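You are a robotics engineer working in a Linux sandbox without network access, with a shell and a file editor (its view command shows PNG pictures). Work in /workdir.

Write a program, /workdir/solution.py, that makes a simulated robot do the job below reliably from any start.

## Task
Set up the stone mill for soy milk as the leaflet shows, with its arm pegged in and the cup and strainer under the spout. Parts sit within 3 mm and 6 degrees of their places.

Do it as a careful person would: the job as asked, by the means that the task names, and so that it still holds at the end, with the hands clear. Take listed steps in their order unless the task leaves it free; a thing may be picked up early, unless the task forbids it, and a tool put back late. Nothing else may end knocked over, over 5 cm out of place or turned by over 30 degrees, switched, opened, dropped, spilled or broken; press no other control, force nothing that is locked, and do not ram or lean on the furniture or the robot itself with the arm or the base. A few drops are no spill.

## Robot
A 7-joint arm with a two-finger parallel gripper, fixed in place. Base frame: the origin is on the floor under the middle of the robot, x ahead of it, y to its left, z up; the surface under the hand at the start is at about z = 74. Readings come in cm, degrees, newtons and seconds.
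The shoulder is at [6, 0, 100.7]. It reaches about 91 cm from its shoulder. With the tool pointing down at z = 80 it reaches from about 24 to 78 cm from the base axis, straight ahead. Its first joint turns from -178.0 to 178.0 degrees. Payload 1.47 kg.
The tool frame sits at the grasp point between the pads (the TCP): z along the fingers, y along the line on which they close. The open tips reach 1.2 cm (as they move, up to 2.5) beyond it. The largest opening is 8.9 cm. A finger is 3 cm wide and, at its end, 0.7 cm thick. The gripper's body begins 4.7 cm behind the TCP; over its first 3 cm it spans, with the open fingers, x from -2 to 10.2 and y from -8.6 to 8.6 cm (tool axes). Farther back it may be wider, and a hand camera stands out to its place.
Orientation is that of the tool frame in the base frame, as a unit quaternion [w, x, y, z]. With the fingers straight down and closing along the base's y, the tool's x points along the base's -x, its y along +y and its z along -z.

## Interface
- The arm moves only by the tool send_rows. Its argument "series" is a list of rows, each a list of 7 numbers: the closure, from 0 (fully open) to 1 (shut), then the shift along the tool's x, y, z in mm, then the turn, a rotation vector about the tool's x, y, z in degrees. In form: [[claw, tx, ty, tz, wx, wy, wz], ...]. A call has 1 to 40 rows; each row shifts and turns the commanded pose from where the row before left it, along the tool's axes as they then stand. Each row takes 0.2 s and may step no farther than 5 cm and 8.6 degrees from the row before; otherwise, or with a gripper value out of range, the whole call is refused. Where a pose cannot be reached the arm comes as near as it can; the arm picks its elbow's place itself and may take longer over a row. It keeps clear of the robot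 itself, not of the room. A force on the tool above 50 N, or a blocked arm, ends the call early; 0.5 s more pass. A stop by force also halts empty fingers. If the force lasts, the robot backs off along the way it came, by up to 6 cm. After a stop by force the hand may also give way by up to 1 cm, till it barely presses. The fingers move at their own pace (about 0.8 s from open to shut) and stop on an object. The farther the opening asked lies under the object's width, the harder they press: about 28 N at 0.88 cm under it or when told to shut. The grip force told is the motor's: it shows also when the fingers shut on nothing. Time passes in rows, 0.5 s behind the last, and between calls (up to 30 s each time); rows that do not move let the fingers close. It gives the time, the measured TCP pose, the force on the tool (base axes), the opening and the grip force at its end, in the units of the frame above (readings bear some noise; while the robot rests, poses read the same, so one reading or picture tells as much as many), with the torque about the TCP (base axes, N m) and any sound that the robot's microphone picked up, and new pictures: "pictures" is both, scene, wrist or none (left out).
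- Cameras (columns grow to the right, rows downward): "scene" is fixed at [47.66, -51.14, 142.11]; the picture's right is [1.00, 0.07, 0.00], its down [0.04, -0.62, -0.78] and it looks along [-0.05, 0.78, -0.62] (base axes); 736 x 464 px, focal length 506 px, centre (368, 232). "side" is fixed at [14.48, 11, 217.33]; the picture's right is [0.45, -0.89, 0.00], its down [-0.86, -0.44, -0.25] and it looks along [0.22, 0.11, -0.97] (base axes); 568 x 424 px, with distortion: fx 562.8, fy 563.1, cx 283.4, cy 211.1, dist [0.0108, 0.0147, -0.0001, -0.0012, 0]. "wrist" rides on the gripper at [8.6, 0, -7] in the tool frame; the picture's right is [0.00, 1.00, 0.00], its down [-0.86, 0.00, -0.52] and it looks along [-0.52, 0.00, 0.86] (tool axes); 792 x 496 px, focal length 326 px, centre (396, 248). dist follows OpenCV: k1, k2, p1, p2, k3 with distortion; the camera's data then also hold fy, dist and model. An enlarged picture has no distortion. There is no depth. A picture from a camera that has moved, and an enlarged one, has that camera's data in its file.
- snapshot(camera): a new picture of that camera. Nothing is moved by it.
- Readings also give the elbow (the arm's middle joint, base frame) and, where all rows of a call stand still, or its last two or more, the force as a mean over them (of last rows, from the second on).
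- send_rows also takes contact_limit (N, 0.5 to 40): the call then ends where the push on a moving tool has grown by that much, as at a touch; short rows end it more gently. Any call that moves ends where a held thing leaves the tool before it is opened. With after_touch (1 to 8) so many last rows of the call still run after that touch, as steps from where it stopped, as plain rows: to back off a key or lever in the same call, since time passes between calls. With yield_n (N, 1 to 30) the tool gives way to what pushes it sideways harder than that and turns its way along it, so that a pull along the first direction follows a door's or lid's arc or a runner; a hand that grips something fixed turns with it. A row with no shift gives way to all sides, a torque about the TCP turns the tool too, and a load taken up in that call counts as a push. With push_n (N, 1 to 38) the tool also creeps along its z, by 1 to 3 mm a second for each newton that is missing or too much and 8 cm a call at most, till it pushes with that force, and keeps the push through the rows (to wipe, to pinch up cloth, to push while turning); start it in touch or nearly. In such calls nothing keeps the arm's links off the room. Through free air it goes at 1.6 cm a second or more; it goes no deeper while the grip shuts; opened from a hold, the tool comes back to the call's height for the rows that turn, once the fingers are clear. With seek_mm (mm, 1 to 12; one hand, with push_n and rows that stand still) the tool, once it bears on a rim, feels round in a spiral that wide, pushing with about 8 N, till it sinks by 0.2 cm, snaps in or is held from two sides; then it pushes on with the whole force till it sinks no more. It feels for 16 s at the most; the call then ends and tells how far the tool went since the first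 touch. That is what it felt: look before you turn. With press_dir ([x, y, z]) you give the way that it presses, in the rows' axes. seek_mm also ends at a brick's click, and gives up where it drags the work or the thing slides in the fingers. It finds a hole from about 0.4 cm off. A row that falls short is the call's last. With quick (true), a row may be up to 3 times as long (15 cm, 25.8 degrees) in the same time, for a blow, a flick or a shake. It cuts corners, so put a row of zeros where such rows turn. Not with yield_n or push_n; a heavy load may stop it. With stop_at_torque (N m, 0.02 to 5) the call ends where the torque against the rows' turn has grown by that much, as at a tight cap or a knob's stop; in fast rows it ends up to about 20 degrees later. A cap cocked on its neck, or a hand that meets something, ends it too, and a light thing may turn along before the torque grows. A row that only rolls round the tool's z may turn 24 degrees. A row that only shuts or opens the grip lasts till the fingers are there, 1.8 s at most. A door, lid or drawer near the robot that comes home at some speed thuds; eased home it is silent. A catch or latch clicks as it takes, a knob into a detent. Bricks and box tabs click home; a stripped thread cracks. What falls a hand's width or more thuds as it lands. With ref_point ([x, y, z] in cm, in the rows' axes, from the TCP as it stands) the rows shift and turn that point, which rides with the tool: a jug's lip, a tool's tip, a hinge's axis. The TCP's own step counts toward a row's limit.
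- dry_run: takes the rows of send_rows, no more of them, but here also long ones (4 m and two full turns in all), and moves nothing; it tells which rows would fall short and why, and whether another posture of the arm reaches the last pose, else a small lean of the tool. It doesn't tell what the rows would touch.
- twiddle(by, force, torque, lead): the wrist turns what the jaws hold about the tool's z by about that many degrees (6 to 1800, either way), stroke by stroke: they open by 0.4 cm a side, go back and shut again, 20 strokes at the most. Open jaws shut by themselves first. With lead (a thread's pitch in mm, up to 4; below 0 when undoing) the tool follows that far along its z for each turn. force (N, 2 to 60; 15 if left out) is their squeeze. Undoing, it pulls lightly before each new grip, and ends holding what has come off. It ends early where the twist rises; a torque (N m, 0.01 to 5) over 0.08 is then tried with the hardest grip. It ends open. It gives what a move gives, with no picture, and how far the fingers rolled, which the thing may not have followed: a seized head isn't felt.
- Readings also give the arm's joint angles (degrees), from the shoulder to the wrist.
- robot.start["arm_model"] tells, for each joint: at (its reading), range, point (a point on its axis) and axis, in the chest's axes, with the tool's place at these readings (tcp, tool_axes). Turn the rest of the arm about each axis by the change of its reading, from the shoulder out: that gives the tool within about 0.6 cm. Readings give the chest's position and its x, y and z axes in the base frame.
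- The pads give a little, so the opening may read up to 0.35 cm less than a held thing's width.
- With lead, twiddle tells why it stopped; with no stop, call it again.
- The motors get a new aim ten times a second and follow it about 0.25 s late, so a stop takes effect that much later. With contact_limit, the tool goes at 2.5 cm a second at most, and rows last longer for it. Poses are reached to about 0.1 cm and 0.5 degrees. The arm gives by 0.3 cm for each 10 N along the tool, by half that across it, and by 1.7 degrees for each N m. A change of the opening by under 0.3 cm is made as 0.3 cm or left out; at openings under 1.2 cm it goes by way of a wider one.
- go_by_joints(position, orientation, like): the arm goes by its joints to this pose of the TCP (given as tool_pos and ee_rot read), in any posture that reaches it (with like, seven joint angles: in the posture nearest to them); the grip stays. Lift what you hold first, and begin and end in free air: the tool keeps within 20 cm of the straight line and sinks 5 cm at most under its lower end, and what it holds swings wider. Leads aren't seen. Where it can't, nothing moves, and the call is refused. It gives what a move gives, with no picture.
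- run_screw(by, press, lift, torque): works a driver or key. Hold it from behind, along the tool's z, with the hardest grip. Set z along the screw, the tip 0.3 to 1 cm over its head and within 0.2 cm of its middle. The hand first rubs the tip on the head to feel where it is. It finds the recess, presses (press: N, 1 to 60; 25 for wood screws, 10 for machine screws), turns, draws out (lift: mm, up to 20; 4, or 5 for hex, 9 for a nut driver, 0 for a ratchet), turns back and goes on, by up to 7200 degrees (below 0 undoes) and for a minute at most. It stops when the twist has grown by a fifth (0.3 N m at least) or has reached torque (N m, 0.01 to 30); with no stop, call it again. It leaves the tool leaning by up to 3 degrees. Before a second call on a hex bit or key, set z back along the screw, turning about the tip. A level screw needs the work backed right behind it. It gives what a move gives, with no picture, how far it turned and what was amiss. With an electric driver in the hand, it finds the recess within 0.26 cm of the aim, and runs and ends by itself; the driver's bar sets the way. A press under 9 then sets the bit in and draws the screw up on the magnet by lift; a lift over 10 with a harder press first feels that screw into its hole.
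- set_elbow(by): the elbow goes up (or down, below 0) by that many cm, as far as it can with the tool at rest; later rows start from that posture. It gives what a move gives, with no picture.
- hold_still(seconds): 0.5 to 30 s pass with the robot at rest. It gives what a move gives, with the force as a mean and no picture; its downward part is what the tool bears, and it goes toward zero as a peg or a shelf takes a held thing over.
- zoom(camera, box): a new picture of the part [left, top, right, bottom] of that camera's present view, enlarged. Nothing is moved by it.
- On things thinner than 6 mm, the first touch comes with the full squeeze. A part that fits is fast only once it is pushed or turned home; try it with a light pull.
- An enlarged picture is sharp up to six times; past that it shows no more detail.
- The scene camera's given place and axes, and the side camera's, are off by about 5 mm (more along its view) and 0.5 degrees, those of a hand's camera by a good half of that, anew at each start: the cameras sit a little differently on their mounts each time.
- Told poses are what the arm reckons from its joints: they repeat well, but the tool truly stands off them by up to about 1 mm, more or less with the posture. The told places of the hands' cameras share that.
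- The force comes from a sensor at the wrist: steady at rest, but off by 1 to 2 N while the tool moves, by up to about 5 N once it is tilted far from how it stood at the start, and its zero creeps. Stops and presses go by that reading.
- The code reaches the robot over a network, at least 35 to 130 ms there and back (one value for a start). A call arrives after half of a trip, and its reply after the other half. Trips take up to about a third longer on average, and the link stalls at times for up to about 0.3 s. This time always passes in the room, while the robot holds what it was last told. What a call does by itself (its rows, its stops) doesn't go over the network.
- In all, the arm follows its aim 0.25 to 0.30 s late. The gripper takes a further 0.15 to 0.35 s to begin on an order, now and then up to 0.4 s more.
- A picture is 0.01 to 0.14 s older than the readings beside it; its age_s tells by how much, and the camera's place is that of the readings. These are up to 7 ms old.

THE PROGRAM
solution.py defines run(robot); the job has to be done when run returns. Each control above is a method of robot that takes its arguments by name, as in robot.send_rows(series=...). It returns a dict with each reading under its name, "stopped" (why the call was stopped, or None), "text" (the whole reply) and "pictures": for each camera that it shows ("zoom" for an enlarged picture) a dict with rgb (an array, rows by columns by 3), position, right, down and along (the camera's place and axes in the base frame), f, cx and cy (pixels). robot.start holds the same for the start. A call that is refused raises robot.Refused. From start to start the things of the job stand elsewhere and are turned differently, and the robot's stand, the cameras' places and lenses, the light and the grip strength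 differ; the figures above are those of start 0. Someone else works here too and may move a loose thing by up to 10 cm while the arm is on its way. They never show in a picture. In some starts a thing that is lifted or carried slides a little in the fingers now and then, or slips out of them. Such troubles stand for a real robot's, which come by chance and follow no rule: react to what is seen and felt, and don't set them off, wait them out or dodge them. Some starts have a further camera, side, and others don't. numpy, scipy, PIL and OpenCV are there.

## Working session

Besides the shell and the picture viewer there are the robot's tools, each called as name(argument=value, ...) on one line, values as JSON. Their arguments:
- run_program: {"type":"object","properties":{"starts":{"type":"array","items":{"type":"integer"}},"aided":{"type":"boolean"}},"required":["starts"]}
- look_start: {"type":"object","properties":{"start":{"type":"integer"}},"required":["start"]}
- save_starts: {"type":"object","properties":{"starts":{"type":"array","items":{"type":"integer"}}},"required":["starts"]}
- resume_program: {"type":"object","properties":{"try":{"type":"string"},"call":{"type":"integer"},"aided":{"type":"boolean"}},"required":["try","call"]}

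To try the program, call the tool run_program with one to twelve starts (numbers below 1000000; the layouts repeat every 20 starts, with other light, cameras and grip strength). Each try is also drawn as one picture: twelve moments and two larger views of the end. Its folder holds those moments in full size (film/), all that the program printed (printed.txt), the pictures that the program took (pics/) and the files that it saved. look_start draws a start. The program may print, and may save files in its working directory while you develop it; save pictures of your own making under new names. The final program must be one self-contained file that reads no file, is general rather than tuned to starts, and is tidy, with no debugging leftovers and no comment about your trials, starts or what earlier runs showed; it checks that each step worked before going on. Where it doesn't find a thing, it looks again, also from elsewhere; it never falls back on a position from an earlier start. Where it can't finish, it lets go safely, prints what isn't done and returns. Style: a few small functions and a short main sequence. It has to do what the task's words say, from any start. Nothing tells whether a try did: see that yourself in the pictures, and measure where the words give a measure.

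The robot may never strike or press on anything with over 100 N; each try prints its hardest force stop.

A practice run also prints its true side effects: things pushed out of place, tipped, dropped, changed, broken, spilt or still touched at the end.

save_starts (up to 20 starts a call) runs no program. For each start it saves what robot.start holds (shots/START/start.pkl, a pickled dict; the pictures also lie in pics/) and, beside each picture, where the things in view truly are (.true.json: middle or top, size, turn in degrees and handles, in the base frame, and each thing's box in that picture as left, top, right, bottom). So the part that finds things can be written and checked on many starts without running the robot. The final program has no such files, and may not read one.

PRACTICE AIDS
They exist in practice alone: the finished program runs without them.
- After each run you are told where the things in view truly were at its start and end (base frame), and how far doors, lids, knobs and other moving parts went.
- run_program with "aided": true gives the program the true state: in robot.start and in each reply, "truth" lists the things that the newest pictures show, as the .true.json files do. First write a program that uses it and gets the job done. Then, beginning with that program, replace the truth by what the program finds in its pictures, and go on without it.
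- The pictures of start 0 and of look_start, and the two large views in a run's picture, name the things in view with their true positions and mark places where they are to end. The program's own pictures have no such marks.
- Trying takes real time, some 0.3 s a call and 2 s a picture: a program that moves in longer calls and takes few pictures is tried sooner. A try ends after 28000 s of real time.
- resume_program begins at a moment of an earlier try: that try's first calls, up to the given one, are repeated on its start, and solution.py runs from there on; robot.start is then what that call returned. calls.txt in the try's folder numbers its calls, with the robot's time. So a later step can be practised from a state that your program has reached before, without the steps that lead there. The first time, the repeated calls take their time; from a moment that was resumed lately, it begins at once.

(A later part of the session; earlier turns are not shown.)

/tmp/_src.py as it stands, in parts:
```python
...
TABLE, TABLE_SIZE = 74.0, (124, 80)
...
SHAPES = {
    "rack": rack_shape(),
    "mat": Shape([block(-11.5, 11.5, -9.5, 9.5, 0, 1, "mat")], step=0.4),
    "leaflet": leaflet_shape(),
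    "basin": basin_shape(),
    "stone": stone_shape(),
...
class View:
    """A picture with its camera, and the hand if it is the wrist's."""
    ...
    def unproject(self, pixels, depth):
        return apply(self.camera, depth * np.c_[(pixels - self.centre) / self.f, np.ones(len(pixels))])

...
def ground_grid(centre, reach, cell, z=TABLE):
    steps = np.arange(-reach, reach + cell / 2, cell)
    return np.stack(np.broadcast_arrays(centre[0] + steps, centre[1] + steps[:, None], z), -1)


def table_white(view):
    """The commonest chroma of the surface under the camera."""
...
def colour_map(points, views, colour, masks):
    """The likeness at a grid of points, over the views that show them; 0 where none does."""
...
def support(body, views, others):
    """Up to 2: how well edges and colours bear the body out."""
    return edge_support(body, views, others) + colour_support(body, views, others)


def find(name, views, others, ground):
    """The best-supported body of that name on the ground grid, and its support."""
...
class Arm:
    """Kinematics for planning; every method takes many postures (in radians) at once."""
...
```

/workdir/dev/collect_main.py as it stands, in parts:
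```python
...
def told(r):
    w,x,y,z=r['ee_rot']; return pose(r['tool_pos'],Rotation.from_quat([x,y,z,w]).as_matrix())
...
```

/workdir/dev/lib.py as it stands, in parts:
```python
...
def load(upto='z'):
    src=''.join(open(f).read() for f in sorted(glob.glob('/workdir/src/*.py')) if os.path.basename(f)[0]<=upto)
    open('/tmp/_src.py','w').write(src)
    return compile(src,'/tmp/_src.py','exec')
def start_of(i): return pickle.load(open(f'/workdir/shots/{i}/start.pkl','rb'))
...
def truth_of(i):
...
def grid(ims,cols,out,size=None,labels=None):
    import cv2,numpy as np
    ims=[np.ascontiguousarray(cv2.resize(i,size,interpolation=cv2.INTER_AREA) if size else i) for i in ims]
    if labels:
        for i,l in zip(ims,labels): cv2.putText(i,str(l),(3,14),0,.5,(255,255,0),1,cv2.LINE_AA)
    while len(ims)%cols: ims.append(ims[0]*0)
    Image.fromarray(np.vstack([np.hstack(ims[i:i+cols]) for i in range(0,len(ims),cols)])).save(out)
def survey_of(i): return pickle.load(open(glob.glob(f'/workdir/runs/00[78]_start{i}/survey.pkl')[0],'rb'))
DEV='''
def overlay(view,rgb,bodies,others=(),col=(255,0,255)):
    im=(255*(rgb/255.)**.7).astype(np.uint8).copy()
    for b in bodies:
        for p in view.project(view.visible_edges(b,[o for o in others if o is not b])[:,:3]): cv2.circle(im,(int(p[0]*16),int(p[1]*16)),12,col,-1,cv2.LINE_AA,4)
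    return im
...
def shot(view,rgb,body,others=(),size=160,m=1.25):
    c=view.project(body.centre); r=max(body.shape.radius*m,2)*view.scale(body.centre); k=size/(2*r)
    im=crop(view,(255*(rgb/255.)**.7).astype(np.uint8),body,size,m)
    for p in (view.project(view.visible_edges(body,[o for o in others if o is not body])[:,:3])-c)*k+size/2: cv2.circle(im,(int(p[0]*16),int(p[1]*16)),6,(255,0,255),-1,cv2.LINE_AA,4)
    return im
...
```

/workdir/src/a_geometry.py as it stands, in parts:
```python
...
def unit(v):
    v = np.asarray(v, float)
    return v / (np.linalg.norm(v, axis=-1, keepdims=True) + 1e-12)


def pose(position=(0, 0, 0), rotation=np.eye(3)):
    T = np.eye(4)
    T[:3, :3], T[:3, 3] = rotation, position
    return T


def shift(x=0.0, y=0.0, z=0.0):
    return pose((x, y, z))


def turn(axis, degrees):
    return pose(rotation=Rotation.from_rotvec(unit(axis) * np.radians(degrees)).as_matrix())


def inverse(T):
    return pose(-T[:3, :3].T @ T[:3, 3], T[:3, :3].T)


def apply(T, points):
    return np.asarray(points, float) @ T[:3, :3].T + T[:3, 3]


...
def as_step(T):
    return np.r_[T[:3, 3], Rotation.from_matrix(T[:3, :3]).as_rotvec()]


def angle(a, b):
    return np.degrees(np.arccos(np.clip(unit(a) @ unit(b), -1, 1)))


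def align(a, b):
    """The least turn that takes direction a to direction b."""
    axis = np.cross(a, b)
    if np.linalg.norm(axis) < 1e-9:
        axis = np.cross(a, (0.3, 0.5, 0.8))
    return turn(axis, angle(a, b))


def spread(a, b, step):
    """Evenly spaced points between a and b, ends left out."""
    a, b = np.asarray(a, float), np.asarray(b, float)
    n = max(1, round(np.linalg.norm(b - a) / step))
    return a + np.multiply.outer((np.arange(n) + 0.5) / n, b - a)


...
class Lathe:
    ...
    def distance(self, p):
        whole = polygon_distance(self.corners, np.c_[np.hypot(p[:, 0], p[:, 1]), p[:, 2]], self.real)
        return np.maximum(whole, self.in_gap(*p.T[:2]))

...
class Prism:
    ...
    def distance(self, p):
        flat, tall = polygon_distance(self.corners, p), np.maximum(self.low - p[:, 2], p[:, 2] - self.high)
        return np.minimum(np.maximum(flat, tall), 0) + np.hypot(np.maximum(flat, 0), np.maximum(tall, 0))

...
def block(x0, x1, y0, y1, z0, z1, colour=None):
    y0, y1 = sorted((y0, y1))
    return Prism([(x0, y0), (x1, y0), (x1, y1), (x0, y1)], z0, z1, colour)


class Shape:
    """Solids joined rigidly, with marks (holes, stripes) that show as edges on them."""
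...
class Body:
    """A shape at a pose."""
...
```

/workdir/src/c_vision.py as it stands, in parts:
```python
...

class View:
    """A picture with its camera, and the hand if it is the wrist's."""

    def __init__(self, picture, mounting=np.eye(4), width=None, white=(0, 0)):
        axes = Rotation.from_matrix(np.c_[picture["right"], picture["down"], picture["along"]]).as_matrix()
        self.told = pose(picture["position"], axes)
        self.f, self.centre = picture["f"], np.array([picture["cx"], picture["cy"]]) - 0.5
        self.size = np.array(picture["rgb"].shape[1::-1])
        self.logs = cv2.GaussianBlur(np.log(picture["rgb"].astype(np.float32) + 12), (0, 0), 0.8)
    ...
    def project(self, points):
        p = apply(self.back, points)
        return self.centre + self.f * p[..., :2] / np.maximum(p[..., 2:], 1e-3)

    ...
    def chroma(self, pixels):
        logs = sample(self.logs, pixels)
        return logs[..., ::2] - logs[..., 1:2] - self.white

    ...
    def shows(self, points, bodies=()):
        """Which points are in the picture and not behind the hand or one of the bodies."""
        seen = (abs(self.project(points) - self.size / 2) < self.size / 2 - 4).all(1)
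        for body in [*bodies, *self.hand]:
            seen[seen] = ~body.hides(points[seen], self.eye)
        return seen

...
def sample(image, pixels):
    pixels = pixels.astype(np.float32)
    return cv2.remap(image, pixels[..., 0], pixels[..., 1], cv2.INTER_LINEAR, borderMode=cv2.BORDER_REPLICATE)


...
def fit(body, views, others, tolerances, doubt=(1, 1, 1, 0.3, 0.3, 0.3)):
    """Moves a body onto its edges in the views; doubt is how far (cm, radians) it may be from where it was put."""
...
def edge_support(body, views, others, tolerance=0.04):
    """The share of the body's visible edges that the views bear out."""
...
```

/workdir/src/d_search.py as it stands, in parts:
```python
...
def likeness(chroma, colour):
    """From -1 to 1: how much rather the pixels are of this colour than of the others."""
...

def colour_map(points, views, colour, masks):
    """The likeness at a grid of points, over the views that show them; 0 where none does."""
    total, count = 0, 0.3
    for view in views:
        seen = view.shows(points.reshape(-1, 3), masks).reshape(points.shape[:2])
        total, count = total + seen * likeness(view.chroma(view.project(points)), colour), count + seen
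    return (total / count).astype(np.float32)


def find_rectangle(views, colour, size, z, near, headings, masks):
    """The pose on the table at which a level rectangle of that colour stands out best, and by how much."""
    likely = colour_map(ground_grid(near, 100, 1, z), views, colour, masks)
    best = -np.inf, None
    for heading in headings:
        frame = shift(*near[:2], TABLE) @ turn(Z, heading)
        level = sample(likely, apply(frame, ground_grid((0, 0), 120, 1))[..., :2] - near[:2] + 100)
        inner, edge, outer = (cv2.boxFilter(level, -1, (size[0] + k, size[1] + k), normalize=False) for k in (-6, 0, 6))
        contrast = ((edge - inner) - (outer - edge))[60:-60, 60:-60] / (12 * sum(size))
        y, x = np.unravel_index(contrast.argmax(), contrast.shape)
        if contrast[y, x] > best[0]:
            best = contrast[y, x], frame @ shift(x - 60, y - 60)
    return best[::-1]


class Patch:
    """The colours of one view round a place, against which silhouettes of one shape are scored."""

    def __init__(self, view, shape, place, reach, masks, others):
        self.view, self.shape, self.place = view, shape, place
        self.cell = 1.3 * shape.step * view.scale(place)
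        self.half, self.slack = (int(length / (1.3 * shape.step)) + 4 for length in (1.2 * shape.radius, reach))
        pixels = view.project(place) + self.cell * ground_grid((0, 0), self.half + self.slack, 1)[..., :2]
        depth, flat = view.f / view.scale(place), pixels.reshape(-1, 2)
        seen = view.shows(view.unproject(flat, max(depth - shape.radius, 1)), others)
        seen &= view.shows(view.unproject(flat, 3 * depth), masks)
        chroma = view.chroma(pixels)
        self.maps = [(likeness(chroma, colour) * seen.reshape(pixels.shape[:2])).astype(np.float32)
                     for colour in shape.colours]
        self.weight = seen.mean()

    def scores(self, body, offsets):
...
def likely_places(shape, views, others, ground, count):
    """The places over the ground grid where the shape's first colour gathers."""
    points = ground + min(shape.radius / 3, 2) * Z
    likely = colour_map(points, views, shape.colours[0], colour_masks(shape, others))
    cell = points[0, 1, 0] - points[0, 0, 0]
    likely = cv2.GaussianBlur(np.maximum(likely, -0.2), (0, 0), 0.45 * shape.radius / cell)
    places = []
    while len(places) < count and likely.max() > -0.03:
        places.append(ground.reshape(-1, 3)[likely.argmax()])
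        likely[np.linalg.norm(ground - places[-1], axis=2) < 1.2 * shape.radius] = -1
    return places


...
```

```bash
cd /workdir && cat dev/lib.py && cat dev/test_room.py && cat dev/collect_main.py
```

```text
import os,sys,glob,pickle,json,time
os.environ['OMP_NUM_THREADS']='1'; os.environ['OPENBLAS_NUM_THREADS']='1'
from PIL import Image
def load(upto='z'):
    src=''.join(open(f).read() for f in sorted(glob.glob('/workdir/src/*.py')) if os.path.basename(f)[0]<=upto)
    open('/tmp/_src.py','w').write(src)
    return compile(src,'/tmp/_src.py','exec')
def start_of(i): return pickle.load(open(f'/workdir/shots/{i}/start.pkl','rb'))
SHORT={'stone mill basin':'basin','brass pivot':'pivot','top millstone':'stone','mill arm':'arm','locking peg':'peg','mill handle':'handle','bean hopper':'hopper','soy milk cup':'cup','pulp strainer':'strainer','bamboo spout':'spout'}
def truth_of(i):
    T={}
    for f in glob.glob(f'/workdir/shots/{i}/pics/*.true.json'):
        for t in json.load(open(f))['things']:
            n=SHORT.get(t['name'],t['name'])
            if 'green' in n: n='left' if t['centre'][2]>74.8 else 'right'
            if 'leaflet' in n: n='leaflet'
            T[n]=t
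    return T
def grid(ims,cols,out,size=None,labels=None):
    import cv2,numpy as np
    ims=[np.ascontiguousarray(cv2.resize(i,size,interpolation=cv2.INTER_AREA) if size else i) for i in ims]
    if labels:
        for i,l in zip(ims,labels): cv2.putText(i,str(l),(3,14),0,.5,(255,255,0),1,cv2.LINE_AA)
    while len(ims)%cols: ims.append(ims[0]*0)
    Image.fromarray(np.vstack([np.hstack(ims[i:i+cols]) for i in range(0,len(ims),cols)])).save(out)
def survey_of(i): return pickle.load(open(glob.glob(f'/workdir/runs/00[78]_start{i}/survey.pkl')[0],'rb'))
DEV='''
def overlay(view,rgb,bodies,others=(),col=(255,0,255)):
    im=(255*(rgb/255.)**.7).astype(np.uint8).copy()
    for b in bodies:
        for p in view.project(view.visible_edges(b,[o for o in others if o is not b])[:,:3]): cv2.circle(im,(int(p[0]*16),int(p[1]*16)),12,col,-1,cv2.LINE_AA,4)
    return im
def crop(view,im,body,size=160,m=1.25):
    c=view.project(body.centre); r=max(body.shape.radius*m,2)*view.scale(body.centre); k=size/(2*r)
    return cv2.warpAffine(im,np.array([[k,0,size/2-k*c[0]],[0,k,size/2-k*c[1]]]),(size,size),flags=cv2.INTER_AREA if k<1 else cv2.INTER_LINEAR)
def shot(view,rgb,body,others=(),size=160,m=1.25):
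    c=view.project(body.centre); r=max(body.shape.radius*m,2)*view.scale(body.centre); k=size/(2*r)
    im=crop(view,(255*(rgb/255.)**.7).astype(np.uint8),body,size,m)
    for p in (view.project(view.visible_edges(body,[o for o in others if o is not body])[:,:3])-c)*k+size/2: cv2.circle(im,(int(p[0]*16),int(p[1]*16)),6,(255,0,255),-1,cv2.LINE_AA,4)
    return im
def from_truth(name,t):
    sh=SHAPES[name]; c=shift(*t['centre']); Y0=turn(Z,t['yaw']); out=[]
    if name=='basin': return [c@Y0@shift(-4.35,0,-5.9)]
    k=t['tilt']
    if k==0: return [c@Y0@shift(*-sh.centre)]
    for d in range(0,360,15):
        R=turn((np.cos(np.radians(d)),np.sin(np.radians(d)),0),k)
        out.append(c@turn(Z,t['yaw']-np.degrees(np.arctan2(R[1,0],R[0,0])) if k<60 or k>120 else 0)@R@shift(*-sh.centre))
    return out
'''
import sys; sys.path.insert(0,'/workdir/dev')
from lib import *
exec(load()); exec(DEV)
ims=[]
for i in map(int,sys.argv[2:]):
    o,tr=survey_of(i); cal,W=pickle.load(open(f'dev/gt{i}.pkl','rb')); W={n:Body(SHAPES[n],T) for n,T in W.items()}; s=start_of(i)
    t0=time.time()
    v0=View(s['pictures']['wrist'],width=8.87); v0.white=table_white(v0)
    r0=find('basin',[v0],[],ground_grid(s['tool_pos'],70,1))
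    vs=[View(z,cal,8.87) for t,z,r in o if t=='full']; ov=[View(z,cal,8.87) for t,z,r in o if t=='over']; ov=min(ov,key=lambda v:np.linalg.norm(v.eye-W['basin'].centre))
    wh=table_white(ov)
    for v in vs+[ov]: v.white=wh
    r1=find('basin',[ov],[],ground_grid(s['tool_pos'],70,1))
    e=lambda r:f"{r[0][0]:.2f}/{r[1][0] if len(r)>1 else 0:.2f} "+(str((as_step(W['basin'].back@r[0][1].pose)*[1,1,1,57,57,57]).round().astype(int)) if r[0][1] else '-')
    t1=time.time(); V=vs+[ov]; B=W['basin']; h=np.degrees(np.arctan2(B.centre[1],B.centre[0]-6))-90
    Tb,st=find_rectangle(V,'table',TABLE_SIZE,TABLE,B.centre,np.arange(h-50,h+50,1.5),[B])
    h=np.degrees(np.arctan2(Tb[1,0],Tb[0,0])); M=[]
    for k in range(2):
        T,sc=find_rectangle(V,'mat',(23,19),TABLE+1,B.centre,np.arange(h-45,h+45,3),[B]+[m for m,_ in M]); M.append((Body(SHAPES['mat'],T),sc))
    Lf,sl=find_rectangle(V,'granite',(43,9),TABLE,B.centre,np.arange(h-30,h+30,2),[B]); L=Body(SHAPES['leaflet'],Lf@shift(0,-4.5))
    L2=fit(L,V,[B],[2,1.5,1,.7,.5,.3,.2],(3,3,.01,.001,.001,.1))
    print(i,(v0.white-wh).round(3),e(r0),e(r1),f'table {st:.2f} mats {M[0][1]:.2f} {M[1][1]:.2f} leaf {sl:.2f} {edge_support(L2,V,[B],.2):.2f}',apply(inverse(Tb),[B.centre,L2.pose[:3,3],M[0][0].centre,M[1][0].centre])[:,:2].round().tolist(),round(t1-t0,1),round(time.time()-t1,1))
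    rgb=[z['rgb'] for t,z,r in o if t=='over' and np.allclose(z['position'],ov.told[:3,3])][0]
    im=overlay(ov,rgb,[Body(Shape([block(-62,62,-40,40,-.1,0)],step=1),Tb),L2]+[m for m,_ in M]); ims.append(cv2.dilate((im==(255,0,255)).all(2).astype(np.uint8),np.ones((2,2)))[...,None]*0+im)
grid(ims,3,sys.argv[1],size=(560,350))

import pickle, time
def told(r):
    w,x,y,z=r['ee_rot']; return pose(r['tool_pos'],Rotation.from_quat([x,y,z,w]).as_matrix())
def gaze(target,eye,roll):
    return pose(eye)@align(-Z,np.subtract(target,eye))@turn(Z,roll)@turn(X,180)@turn(X,-14)@inverse(MOUNT)
def run(robot):
    arm=Arm(robot.start); last=[robot.start]; out=[]
    W=robot.start['pictures']['wrist']
    def go(Ts):
        now=np.radians(last[0]['joint angles']); q,a=arm.reach(np.array(Ts),now)
        for k in np.argsort(a)[:3]:
            if not np.isfinite(a[k]): print('no ik'); return False
            T=Ts[k]; x,y,z,w=Rotation.from_matrix(T[:3,:3]).as_quat(); t0=time.time()
            try: last[0]=robot.go_by_joints(position=T[:3,3].tolist(),orientation=[w,x,y,z],like=np.degrees(q[k]).tolist())
            except robot.Refused as e: print('refused',e,np.degrees(now).round(),np.degrees(q[k]).round()); continue
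            if last[0]['stopped']: print(last[0]['stopped'])
            last[0]=robot.hold_still(seconds=0.5); return True
    def shot(tag,c=None,r=0):
        if c is None: box=[0,0,792,496]
        else:
            pts=np.array(c)+circle(r,0,3)[:,:3]; p=apply(inverse(told(last[0])@MOUNT),pts); uv=[396,248]+W['f']*p[:,:2]/p[:,2:]
            box=np.clip(np.r_[uv.min(0),uv.max(0)],0,[792,496,792,496]).tolist()
        z=robot.zoom(camera='wrist',box=box)['pictures']['zoom']
        rd={k:v for k,v in last[0].items() if k not in('pictures','truth')}
        out.append((tag,z,rd))
    sh=arm.shoulder
    h0=np.degrees(np.arctan2(*(np.array(robot.start['tool_pos'][:2])-sh[:2])[::-1]))
    T={t['name']:np.array(t['centre']) for t in robot.start['truth']}
    L=np.mean([T[n] for n in('brass pivot','top millstone','mill arm','locking peg','mill handle')],0); R=np.mean([T[n] for n in('bean hopper','soy milk cup','pulp strainer','bamboo spout')],0)
    B=T['stone mill basin'].copy(); L[2]=R[2]=75; B[2]=80
    def view(c,off,rolls,shots):
        h=np.degrees(np.arctan2(*(c[:2]-sh[:2])[::-1])); eye=apply(shift(*c)@turn(Z,h),off)
        if go([gaze(c,eye,h-90+r) for r in rolls]):
            for s in shots: shot(*s)
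    def head(c): return np.degrees(np.arctan2(*(c[:2]-sh[:2])[::-1]))
    for h in sorted((head(L)-12,head(B),head(R)+8),reverse=bool(h0>head(B))):
        F=shift(*sh[:2])@turn(Z,h)
        if go([gaze(apply(F,(58,0,75)),apply(F,(50,0,128)),h-90)]): shot('over')
    seq=[(L,(-7,8,41),(-30,0,30),[('left',L,19)]),(L,(-7,-18,41),(-30,0,30),[('left',L,19)]),(B,(-3,12,34),(80,100),[('basin',B,15),('full',)]),(B,(-3,0,34),(0,),[('basin',B,15),('full',)]),(B,(-3,-12,34),(-80,-100),[('basin',B,15),('full',)]),(R,(-7,14,41),(-30,0,30),[('right',R,19)]),(R,(-7,-14,41),(-30,0,30),[('right',R,19)])]
    for s in (seq if h0<=head(B) else seq[::-1]): view(*s)
    pickle.dump((out,robot.start['truth']),open('survey.pkl','wb'))
```

View /workdir/start0/pics/000_scene.png

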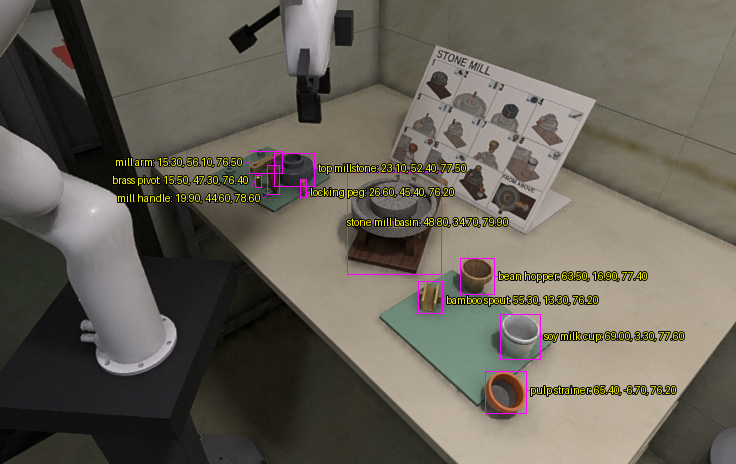

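```bash
cd /workdir && cat > /tmp/t.py <<'E'
import sys; sys.path.insert(0,'/workdir/dev')
from lib import *
exec(load()); exec(DEV)
ims=[]
for i in (1,3,10,17):
    o,tr=survey_of(i); cal,W=pickle.load(open(f'dev/gt{i}.pkl','rb')); W={n:Body(SHAPES[n],T) for n,T in W.items()}; s=start_of(i)
    vs=[View(z,cal,8.87) for t,z,r in o if t=='full']; ovs=[View(z,cal,8.87) for t,z,r in o if t=='over']; ov=min(ovs,key=lambda v:np.linalg.norm(v.eye-W['basin'].centre))
    wh=table_white(ov)
    for v in vs+[ov]: v.white=wh
    B=W['basin']
    m=colour_map(ground_grid(B.centre,100,1),vs+[ov],'table',[B])
    ims.append(np.repeat(((m[::-1]+1)*127).astype(np.uint8)[...,None],3,2))
    rgb=[z['rgb'] for t,z,r in o if t=='over' and np.allclose(z['position'],ov.told[:3,3])][0]
    ims.append(rgb)
grid(ims,4,'/tmp/o.png',size=(400,300))
E
python3 /tmp/t.py
```

```text
(no output)
```

View /tmp/o.png

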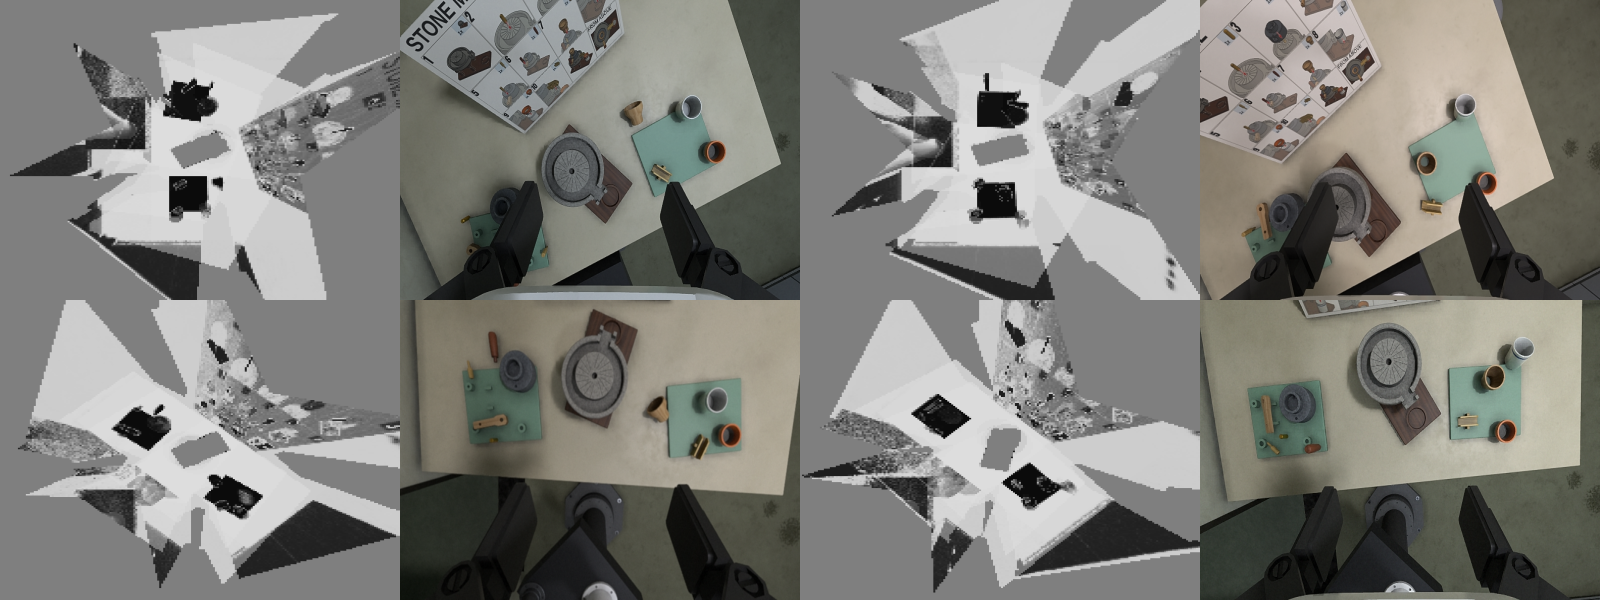

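```bash
cd /workdir && python3 - <<'E'
import re
s=open('src/d_search.py').read()
a=s.index('def colour_map'); b=s.index('class Patch')
s=s[:a]+'''def colour_map(points, views, colour, masks):
    """The likeness (for the table: the brightness) at a grid of points; not a number where no view shows them."""
    total, count = 0, 0
    for view in views:
        seen, pixels = view.shows(points.reshape(-1, 3), masks).reshape(points.shape[:2]), view.project(points)
        value = sample(view.logs, pixels)[..., 1] if colour == "table" else likeness(view.chroma(pixels), colour)
        total, count = total + seen * value, count + seen
    return (total / np.where(count, count, np.nan)).astype(np.float32)


def find_rectangle(likely, middle, size, headings):
    """The pose at which a rectangle stands out best in a map of 1 cm cells round the middle, and by how much."""
    half, (long, wide), best = len(likely) // 2, size, (-np.inf, None)
    for heading in headings:
        frame = turn(Z, heading)
        level = sample(likely, apply(frame, ground_grid((0, 0), half, 1))[..., :2] + half)
        contrast = 0
        for axis, span, kernel in (1, long, (1, wide)), (0, wide, (long, 1)):
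            rise = np.nan_to_num(np.clip(np.roll(level, -1, axis) - np.roll(level, 1, axis), -1, 1))
            side = cv2.boxFilter(rise, -1, kernel, normalize=False, borderType=cv2.BORDER_CONSTANT)
            contrast += (np.roll(side, span // 2, axis) - np.roll(side, -(span // 2), axis)) / (2 * sum(size))
        y, x = np.unravel_index(contrast.argmax(), contrast.shape)
        if contrast[y, x] > best[0]:
            best = contrast[y, x], shift(*middle[:2], TABLE) @ frame @ shift(x - half, y - half)
    return best


def find_furniture(basin, views, shoulder):
    """The table's frame (x along its front, y away from the robot), the two mats and the leaflet."""
    def seek(colour, z, size, headings, taken=()):
        points = ground_grid(basin.centre, 100, 1, z)
        likely = colour_map(points, views, colour, [basin])
        for body in taken:
            likely[np.linalg.norm(points - body.centre, axis=2) < body.shape.radius] = np.nan
        return find_rectangle(likely, basin.centre, size, headings)[1]

    table = seek("table", TABLE, TABLE_SIZE, heading_of(basin.centre - shoulder) - 90 + np.arange(-50, 50, 1.5))
    along, mats = heading_of(table[:3, 0]), []
    for _ in range(2):
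        mats.append(Body(SHAPES["mat"], seek("mat", TABLE + 1, (23, 19), along + np.arange(-45, 45, 3), mats)))
    left, right = sorted((fit(mat, views, [basin], (0.8, 0.6, 0.4, 0.2, 0.1, 0.1), LEVEL) for mat in mats),
                         key=lambda mat: mat.centre @ table[:3, 0])
    leaflet = Body(SHAPES["leaflet"], seek("granite", TABLE, (43, 9), along + np.arange(-30, 30, 2)) @ shift(y=-4.5))
    leaflet = fit(leaflet, views, [basin], (2, 1.5, 1, 0.7, 0.5, 0.3, 0.2), LEVEL)
    return table, {"rack": Body(SHAPES["rack"], left.pose), "mat": right, "leaflet": leaflet}


'''+s[b:]
s=s.replace("    likely = cv2.GaussianBlur(np.maximum(likely, -0.2), (0, 0), 0.45 * shape.radius / cell)","    likely = cv2.GaussianBlur(np.fmax(likely, -0.2), (0, 0), 0.45 * shape.radius / cell)")
open('src/d_search.py','w').write(s)
s=open('src/a_geometry.py').read()
s=s.replace('''def align(a, b):''','''def heading_of(v):
    return np.degrees(np.arctan2(v[1], v[0]))


def align(a, b):''')
open('src/a_geometry.py','w').write(s)
s=open('src/c_vision.py').read()
s=s.replace('''class View:''','''LEVEL = (3, 3, 0.02, 0.001, 0.001, 0.1)


class View:''')
open('src/c_vision.py','w').write(s)
E
cat > dev/test_room.py <<'E'
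import sys; sys.path.insert(0,'/workdir/dev')
from lib import *
exec(load()); exec(DEV)
ims=[]
for i in map(int,sys.argv[2:]):
    o,tr=survey_of(i); cal,W=pickle.load(open(f'dev/gt{i}.pkl','rb')); W={n:Body(SHAPES[n],T) for n,T in W.items()}; s=start_of(i)
    vs=[View(z,cal,8.87) for t,z,r in o if t=='full']; ov=[View(z,cal,8.87) for t,z,r in o if t=='over']; ov=min(ov,key=lambda v:np.linalg.norm(v.eye-W['basin'].centre))
    wh=table_white(ov)
    for v in vs+[ov]: v.white=wh
    t1=time.time(); V=vs+[ov]; B=W['basin']
    Tb,F=find_furniture(B,V,Arm(s).shoulder)
    tt=truth_of(i)
    print(i,[round(edge_support(b,V,[B],.15),2) for b in F.values()],apply(inverse(Tb),[Arm(s).shoulder,B.centre,F['leaflet'].pose[:3,3],F['rack'].centre,F['mat'].centre])[:,:2].round().astype(int).tolist(),[round(heading_of((inverse(Tb)@b.pose)[:3,0])) for b in F.values()],[np.linalg.norm((F[a].centre-tt[b]['centre'])[:2]).round(1) for a,b in(('rack','left'),('mat','right')) if b in tt],round(time.time()-t1,1))
    pickle.dump((Tb,{n:b.pose for n,b in F.items()},wh),open(f'dev/room{i}.pkl','wb'))
    rgb=[z['rgb'] for t,z,r in o if t=='over' and np.allclose(z['position'],ov.told[:3,3])][0]
    ims.append(overlay(ov,rgb,[Body(Shape([block(-62,62,-40,40,-.1,0)],step=.5),Tb),*F.values()]))
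grid(ims,4,sys.argv[1],size=(400,250))
E
python3 dev/test_room.py /tmp/o.png $(seq 0 19) 2>&1 | sed 's/np.float64//g'
```

```text
0 [(0.64), (0.6), (0.83)] [[-2, -66], [3, -11], [1, 8], [-32, -21], [31, -22]] [10, -1, 2] [] 0.9
1 [(0.66), (0.64), (0.8)] [[-11, -54], [2, -16], [8, 8], [-30, -23], [31, -21]] [-13, 0, 15] [(0.1)] 1.0
2 [(0.67), (0.61), (0.39)] [[-3, -70], [2, -20], [-5, 17], [-26, -20], [34, -21]] [-6, 4, -21] [(0.1)] 0.9
3 [(0.65), (0.62), (0.69)] [[-1, -54], [0, -20], [2, 6], [-26, -22], [33, -21]] [-1, 2, 13] [(0.2)] 1.0
4 [(0.64), (0.62), (0.6)] [[4, -59], [0, -10], [-5, -49], [-32, -22], [30, -20]] [13, 4, 0] [(0.1)] 1.0
5 [(0.65), (0.69), (0.24)] [[-6, -58], [1, -12], [-2, -44], [-28, -20], [34, -20]] [-10, 10, -2] [(0.2)] 1.0
6 [(0.71), (0.7), (0.32)] [[8, -66], [6, -12], [-45, 25], [-28, -19], [31, -20]] [3, 5, -28] [(0.1)] 0.9
7 [(0.69), (0.69), (0.19)] [[9, -75], [4, -18], [0, -49], [-27, -22], [31, -19]] [0, 7, 3] [] 1.0
8 [(0.63), (0.61), (0.36)] [[4, -58], [7, -19], [-5, -48], [-27, -20], [32, -19]] [-3, 3, 1] [(0.1)] 1.1
9 [(0.55), (0.65), (0.78)] [[-2, -70], [4, -10], [-5, 9], [-27, -21], [31, -19]] [-1, -1, 6] [(0.2), (0.1)] 1.0
10 [(0.59), (0.65), (0.82)] [[2, -75], [0, -10], [0, 8], [-30, -20], [33, -21]] [5, 7, 1] [(0.1)] 1.0
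11 [(0.66), (0.74), (0.83)] [[3, -66], [3, -16], [0, 7], [-25, -19], [33, -20]] [-7, -3, -14] [(0.2)] 1.0
12 [(0.75), (0.7), (0.85)] [[8, -66], [3, -20], [-1, 8], [-28, -22], [35, -22]] [3, 10, -4] [(0.1)] 1.0
13 [(0.66), (0.58), (0.35)] [[3, -71], [-1, -12], [2, 16], [-28, -20], [32, -20]] [-8, -3, -12] [(0.1)] 1.0
14 [(0.61), (0.76), (0.8)] [[9, -53], [5, -10], [-4, 8], [-27, -19], [34, -19]] [-4, 6, -2] [(0.1)] 1.0
15 [(0.75), (0.72), (0.52)] [[8, -59], [2, -14], [-3, -49], [-29, -21], [32, -21]] [21, -4, -1] [(0.1)] 1.0
16 [(0.61), (0.6), (0.7)] [[-2, -70], [4, -10], [1, 9], [-26, -19], [32, -18]] [8, -3, 5] [] 1.0
17 [(0.73), (0.7), (0.45)] [[-1, -75], [3, -14], [0, 8], [-33, -19], [30, -19]] [1, -1, -3] [(0.3)] 1.0
18 [(0.68), (0.67), (0.82)] [[2, -70], [4, -17], [9, 8], [-29, -21], [33, -20]] [4, -12, -11] [(0.0)] 0.9
19 [(0.68), (0.74), (0.56)] [[2, -66], [2, -10], [-3, 9], [-28, -22], [34, -22]] [-4, -14, -6] [(0.2)] 1.0
```

```bash
cd /workdir && python3 - <<'E'
s=open('src/d_search.py').read()
a=s.index('def colour_map'); b=s.index('class Patch')
s=s[:a]+'''def find_plate(corners, tone, views, masks, frame, reach):
    """The pose within reach (x, y, heading) of the frame at which a plate's tone stands out best along its rim."""
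    sides = np.roll(corners, -1, 0) - corners
    rim = np.vstack([spread(a, a + side, np.linalg.norm(side) / 10) for a, side in zip(corners, sides)])
    inward = np.repeat(unit(np.roll(sides, -1, 0)), 10, 0)
    pixels, images = np.mgrid[:792:3, :496:3].T, []
    for view in views:
        seen = view.shows(view.unproject(pixels.reshape(-1, 2), 100), masks).reshape(pixels.shape[:2])
        images.append(np.where(seen, tone(view, pixels), np.nan).astype(np.float32))
    random = np.random.default_rng(0)
    tries = random.uniform(-1, 1, (12000, 3)) * reach
    for strip in 2.5, 2, 1.5, 1, 0.7:
        poses = np.tile(np.eye(4), (len(tries), 1, 1))
        poses[:, :2, 3], poses[:, :3, :3] = tries[:, :2], Rotation.from_rotvec(tries[:, 2:] * Z, degrees=True).as_matrix()
        inner, outer = (apply(frame @ poses, rim + way * inward) for way in (strip, -strip))
        rises = [sample(image, view.project(inner) / 3) - sample(image, view.project(outer) / 3)
                 for view, image in zip(views, images)]
        contrast = np.nansum(np.clip(rises, -1, 1), 0) / (np.isfinite(rises).sum(0) + 0.5)
        best = np.argsort(-contrast.sum(1))[:40]
        tries = np.repeat(tries[best], 50, 0) + random.normal(0, 0.6 * strip, (2000, 3))
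    return frame @ poses[best[0]]


def find_furniture(basin, views, shoulder):
    """The table's frame (x along its front, y away from the robot), the two mats and the leaflet."""
    def oblong(size, z):
        return np.array([(-1, -1, 0), (1, -1, 0), (1, 1, 0), (-1, 1, 0)]) * (*size, 0) / 2 + z * Z

    ahead = shift(*basin.centre[:2], TABLE) @ turn(Z, heading_of(basin.centre - shoulder) - 90)
    table = find_plate(oblong(TABLE_SIZE, 0), lambda view, at: sample(view.logs, at)[..., 1], views, [basin],
                       ahead @ shift(y=10), (25, 22, 35))
    found = {}
    for name, side in ("rack", -1), ("mat", 1):
        found[name] = find_plate(oblong((23, 19), 1), lambda view, at: likeness(view.chroma(at), "mat"), views, [basin],
                                 table @ shift(28 * side, -10), (24, 24, 40))
    plate = np.array([(-21, 0, 0), (21, 0, 0), (21, 15.25, 26.5), (-21, 15.25, 26.5)])
    found["leaflet"] = find_plate(plate, lambda view, at: np.clip(view.chroma(at)[..., 1] / 0.07, 0, 1), views, [basin],
                                  table @ shift(y=12), (28, 16, 30))
    return table, {name: fit(Body(SHAPES[name], T), views, [basin], (0.8, 0.6, 0.4, 0.2, 0.1, 0.1), LEVEL)
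                   for name, T in found.items()}


def colour_map(points, views, colour, masks):
    """The likeness at a grid of points, over the views that show them."""
    total, count = -0.05, 0.3
    for view in views:
        seen = view.shows(points.reshape(-1, 3), masks).reshape(points.shape[:2])
        total, count = total + seen * likeness(view.chroma(view.project(points)), colour), count + seen
    return (total / count).astype(np.float32)


'''+s[b:]
s=s.replace("np.fmax(likely, -0.2)","np.maximum(likely, -0.2)")
open('src/d_search.py','w').write(s)
s=open('src/a_geometry.py').read()
s=s.replace('''    return np.asarray(points, float) @ T[:3, :3].T + T[:3, 3]
''','''    """Moves points by a pose, or by each of many."""
    return np.asarray(points, float) @ T[..., :3, :3].swapaxes(-1, -2) + (T[:3, 3] if T.ndim == 2 else T[:, None, :3, 3])
''')
open('src/a_geometry.py','w').write(s)
E
python3 dev/test_room.py /tmp/o.png $(seq 0 19) 2>&1 | sed 's/np.float64//g'
```

```text
0 [(0.65), (0.6), (0.83)] [[-2, -65], [3, -11], [1, 8], [-32, -21], [31, -21]] [10, -1, 1] [] 3.7
1 [(0.69), (0.64), (0.8)] [[-11, -54], [2, -16], [8, 8], [-30, -22], [31, -21]] [-13, 0, 15] [(0.1)] 3.4
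2 [(0.68), (0.61), (0.59)] [[-2, -70], [3, -20], [-7, 9], [-25, -21], [34, -21]] [-6, 4, -15] [(0.1)] 3.3
3 [(0.69), (0.62), (0.77)] [[-2, -53], [0, -19], [2, 7], [-27, -21], [33, -21]] [-2, 1, 14] [(0.1)] 3.3
4 [(0.65), (0.61), (0.81)] [[5, -59], [0, -10], [-5, 9], [-32, -23], [30, -20]] [13, 5, 0] [(0.0)] 3.6
5 [(0.67), (0.69), (0.81)] [[-6, -58], [1, -12], [-4, 7], [-28, -20], [34, -21]] [-11, 10, -8] [(0.2)] 3.2
6 [(0.72), (0.7), (0.77)] [[8, -65], [6, -12], [-5, 8], [-28, -19], [32, -20]] [3, 4, 7] [(0.1)] 3.2
7 [(0.7), (0.69), (0.8)] [[9, -75], [4, -19], [13, 9], [-27, -23], [31, -20]] [0, 7, 15] [] 3.3
8 [(0.65), (0.61), (0.67)] [[4, -59], [7, -20], [-2, 8], [-27, -20], [32, -20]] [-3, 2, 6] [(0.1)] 3.8
9 [(0.55), (0.65), (0.77)] [[-2, -70], [4, -10], [-5, 9], [-27, -21], [32, -19]] [-2, -1, 5] [(0.2), (0.1)] 4.3
10 [(0.6), (0.65), (0.79)] [[3, -75], [0, -10], [-2, 8], [-31, -21], [33, -20]] [6, 8, 2] [(0.1)] 4.4
11 [(0.68), (0.74), (0.82)] [[3, -65], [3, -16], [0, 7], [-25, -19], [33, -20]] [-8, -3, -15] [(0.2)] 4.2
12 [(0.76), (0.7), (0.84)] [[8, -65], [3, -19], [-1, 8], [-28, -21], [34, -21]] [3, 10, -4] [(0.1)] 4.2
13 [(0.67), (0.58), (0.8)] [[2, -70], [-2, -11], [9, 9], [-29, -20], [31, -19]] [-7, -2, 1] [(0.1)] 4.3
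14 [(0.63), (0.76), (0.8)] [[9, -53], [5, -10], [-4, 8], [-27, -18], [35, -19]] [-4, 6, -2] [(0.1)] 4.3
15 [(0.75), (0.72), (0.71)] [[8, -59], [2, -14], [13, 8], [-29, -21], [32, -21]] [21, -4, 6] [(0.1)] 4.3
16 [(0.62), (0.6), (0.87)] [[-2, -70], [4, -10], [-3, 8], [-26, -19], [32, -18]] [8, -3, 4] [] 4.5
17 [(0.74), (0.7), (0.88)] [[-3, -75], [3, -14], [-3, 7], [-34, -19], [30, -20]] [0, -2, 1] [(0.2)] 4.5
18 [(0.69), (0.67), (0.83)] [[3, -70], [5, -17], [9, 7], [-28, -22], [34, -20]] [4, -12, -11] [(0.0)] 4.4
19 [(0.7), (0.74), (0.84)] [[3, -66], [2, -10], [-2, 8], [-28, -22], [34, -22]] [-4, -14, -1] [(0.2)] 4.3
```

```bash
cd /workdir && cat > dev/test_parts.py <<'E'
import sys; sys.path.insert(0,'/workdir/dev')
from lib import *
exec(load()); exec(DEV)
ims=[];lab=[]
def err(n,a,b):
    d=np.linalg.norm(a.centre-b.centre)
    if n in('stone','spout'): r=np.degrees(np.linalg.norm(as_step(a.back@b.pose)[3:]))
    elif n=='arm': r=min(np.degrees(np.linalg.norm(as_step(a.back@b.pose@f)[3:])) for f in(np.eye(4),turn(X,180)))
    else:
        r=angle(a.pose[:3,2],b.pose[:3,2])
        if n=='pivot': r=min(r,180-r)
    return d,r
for i in map(int,sys.argv[2:]):
    o,tr=survey_of(i); cal,G=pickle.load(open(f'dev/gt{i}.pkl','rb')); G={n:Body(SHAPES[n],T) for n,T in G.items()}
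    Tb,F,wh=pickle.load(open(f'dev/room{i}.pkl','rb')); W={n:Body(SHAPES[n],T) for n,T in F.items()}; W['basin']=G['basin']
    t0=time.time(); line_=f'{i}:'
    for tag,mat,names in(('left','rack',('stone','arm','handle','peg','pivot')),('right','mat',('strainer','cup','hopper','spout'))):
        zs=[z for t,z,r in o if t==tag]; V=[View(z,cal,8.87,wh) for z in zs]
        g=ground_grid(W[mat].centre,26,.4); g[...,2]+=(W[mat].distance(g.reshape(-1,3)+.5*Z)<0).reshape(g.shape[:2])
        for n in names:
            r=find(n,V,list(W.values()),g)
            if r[0][1] is None: line_+=f' {n} NONE'; continue
            b=r[0][1]; d,a=err(n,b,G[n]); bad=d>.15 or a>4
            line_+=f' {n[:3]} {r[0][0]:.2f}'+(f' [BAD {d:.1f} {a:.0f} gt {support(G[n],V,list(W.values())):.2f}]' if bad else '')
            if bad:
                for v,z in zip(V,zs): ims.append(shot(v,z['rgb'],b if d<3 else G[n],W.values())); lab.append(f'{i} {n}')
            W[n]=b
    print(line_,round(time.time()-t0),'s',flush=True)
if ims: grid(ims,8,sys.argv[1],labels=lab)
E
(python3 dev/test_parts.py /tmp/o1.png $(seq 0 9) > /tmp/l1 2>&1 &  python3 dev/test_parts.py /tmp/o2.png $(seq 10 19) > /tmp/l2 2>&1; wait); cat /tmp/l1 /tmp/l2
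```

```text
0: sto 1.10 [BAD 0.1 68 gt 1.21] arm 1.48 handle NONE peg 0.60 [BAD 17.2 90 gt 1.18] piv 1.23 str 1.38 cup 1.12 [BAD 0.5 10 gt 1.16] hop 1.39 spo 1.58 20 s
1: sto 1.24 [BAD 0.1 144 gt 1.39] arm 1.58 handle NONE peg 0.65 [BAD 20.3 90 gt 1.60] piv 1.33 str 1.50 cup 1.10 [BAD 0.4 12 gt 1.21] hop 1.44 spo 1.57 21 s
2: sto 1.12 [BAD 0.7 163 gt 1.28] arm 1.37 han 1.45 [BAD 0.1 5 gt 1.27] peg 1.47 piv 1.35 [BAD 0.1 9 gt 1.25] str 1.42 cup 1.03 [BAD 0.7 19 gt 1.12] hop 1.39 spo 1.61 19 s
3: sto 1.33 [BAD 0.0 163 gt 1.31] arm 1.48 handle NONE peg 0.75 [BAD 5.0 91 gt 1.53] piv 1.51 str 1.54 cup 0.80 [BAD 0.7 158 gt 1.19] hop 1.52 spo 1.67 19 s
4: sto 1.12 [BAD 1.2 163 gt 1.31] arm 1.56 handle NONE peg 1.47 piv 1.39 str 1.38 cup 1.00 [BAD 1.2 150 gt 1.09] hop 1.34 spo 1.45 20 s
5: sto 1.44 [BAD 1.5 180 gt 1.39] arm 1.64 handle NONE peg 1.35 piv 1.56 str 1.52 cup 1.06 [BAD 0.8 22 gt 1.24] hop 1.40 spo 1.67 20 s
6: sto 1.12 [BAD 0.5 13 gt 1.33] arm 1.22 [BAD 0.4 61 gt 1.60] han 1.59 peg 0.72 [BAD 27.3 90 gt 1.51] piv 1.51 str 1.52 cup 1.03 [BAD 0.7 20 gt 1.05] hop 1.53 spo 1.64 20 s
7: sto 1.14 [BAD 0.2 9 gt 1.35] arm 1.50 han 1.35 peg 0.65 [BAD 3.5 78 gt 1.41] piv 1.45 str 1.52 cup 1.04 [BAD 0.5 11 gt 1.24] hop 1.47 spo 1.60 20 s
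8: sto 1.08 [BAD 0.5 152 gt 1.30] arm 1.48 han 1.45 peg 1.27 [BAD 0.1 6 gt 1.17] piv 1.44 str 1.50 cup 0.72 [BAD 0.9 153 gt 1.14] hop 1.41 spo 1.64 20 s
9: sto 1.15 [BAD 1.1 173 gt 1.16] arm 1.35 handle NONE peg 1.26 piv 1.18 str 1.51 cup 1.13 [BAD 0.5 11 gt 1.20] hop 1.46 spo 1.62 19 s
10: sto 1.07 [BAD 0.6 162 gt 1.33] arm 1.52 [BAD 0.2 6 gt 1.43] han 1.48 [BAD 0.1 173 gt 1.08] peg 1.44 piv 1.22 [BAD 0.2 6 gt 1.26] str 1.51 cup 1.11 [BAD 0.7 19 gt 1.21] hop 1.39 spo 1.61 20 s
11: sto 1.04 [BAD 0.8 164 gt 1.39] arm 1.22 [BAD 0.2 33 gt 1.49] handle NONE peg 1.49 piv 1.55 str 1.51 cup 1.18 [BAD 0.6 15 gt 1.25] hop 1.48 spo 1.63 21 s
12: sto 1.09 [BAD 0.5 78 gt 1.41] arm 1.55 han 1.55 peg 1.57 piv 1.58 str 1.56 cup 1.00 [BAD 0.5 16 gt 1.28] hop 1.50 spo 1.62 17 s
13: sto 1.09 [BAD 0.6 158 gt 1.35] arm 1.51 handle NONE peg 1.50 [BAD 0.1 5 gt 1.19] piv 1.46 str 0.35 [BAD 35.5 25 gt 1.55] cup 0.94 [BAD 0.4 14 gt 1.22] hop 1.52 spo 1.60 19 s
14: sto 1.02 [BAD 0.5 25 gt 1.32] arm 1.57 han 1.50 [BAD 0.2 175 gt 1.08] peg 1.52 piv 1.32 str 1.44 cup 1.12 [BAD 1.2 156 gt 1.22] hop 1.49 spo 1.56 20 s
15: sto 0.92 [BAD 0.5 70 gt 1.23] arm 1.63 handle NONE peg 1.48 piv 1.43 [BAD 0.2 10 gt 1.36] str 1.51 cup 1.15 [BAD 0.4 11 gt 1.23] hop 1.49 spo 1.44 [BAD 0.0 179 gt 1.64] 19 s
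16: sto 1.13 [BAD 1.1 168 gt 1.34] arm 1.48 han 1.36 peg 1.42 piv 1.36 str 0.56 [BAD 30.0 18 gt 1.41] cup 1.02 [BAD 0.8 20 gt 1.12] hop 1.37 spo 1.55 18 s
17: sto 1.11 [BAD 0.5 21 gt 1.43] arm 1.48 [BAD 0.0 9 gt 1.66] handle NONE peg 1.56 piv 1.55 str 0.55 [BAD 33.3 93 gt 1.57] cup 1.01 [BAD 0.0 9 gt 1.29] hop 1.55 spo 1.65 19 s
18: sto 1.10 [BAD 0.2 161 gt 1.37] arm 1.64 han 1.47 [BAD 0.3 3 gt 1.49] peg 1.59 piv 1.47 str 1.54 cup 1.07 [BAD 0.8 21 gt 1.20] hop 1.53 spo 1.56 22 s
19: sto 1.17 [BAD 0.8 165 gt 1.38] arm 1.22 [BAD 0.3 19 gt 1.55] handle NONE peg 1.33 [BAD 0.2 10 gt 1.07] piv 1.39 str 1.42 cup 1.15 [BAD 0.6 15 gt 1.24] hop 1.38 spo 1.57 19 s
```

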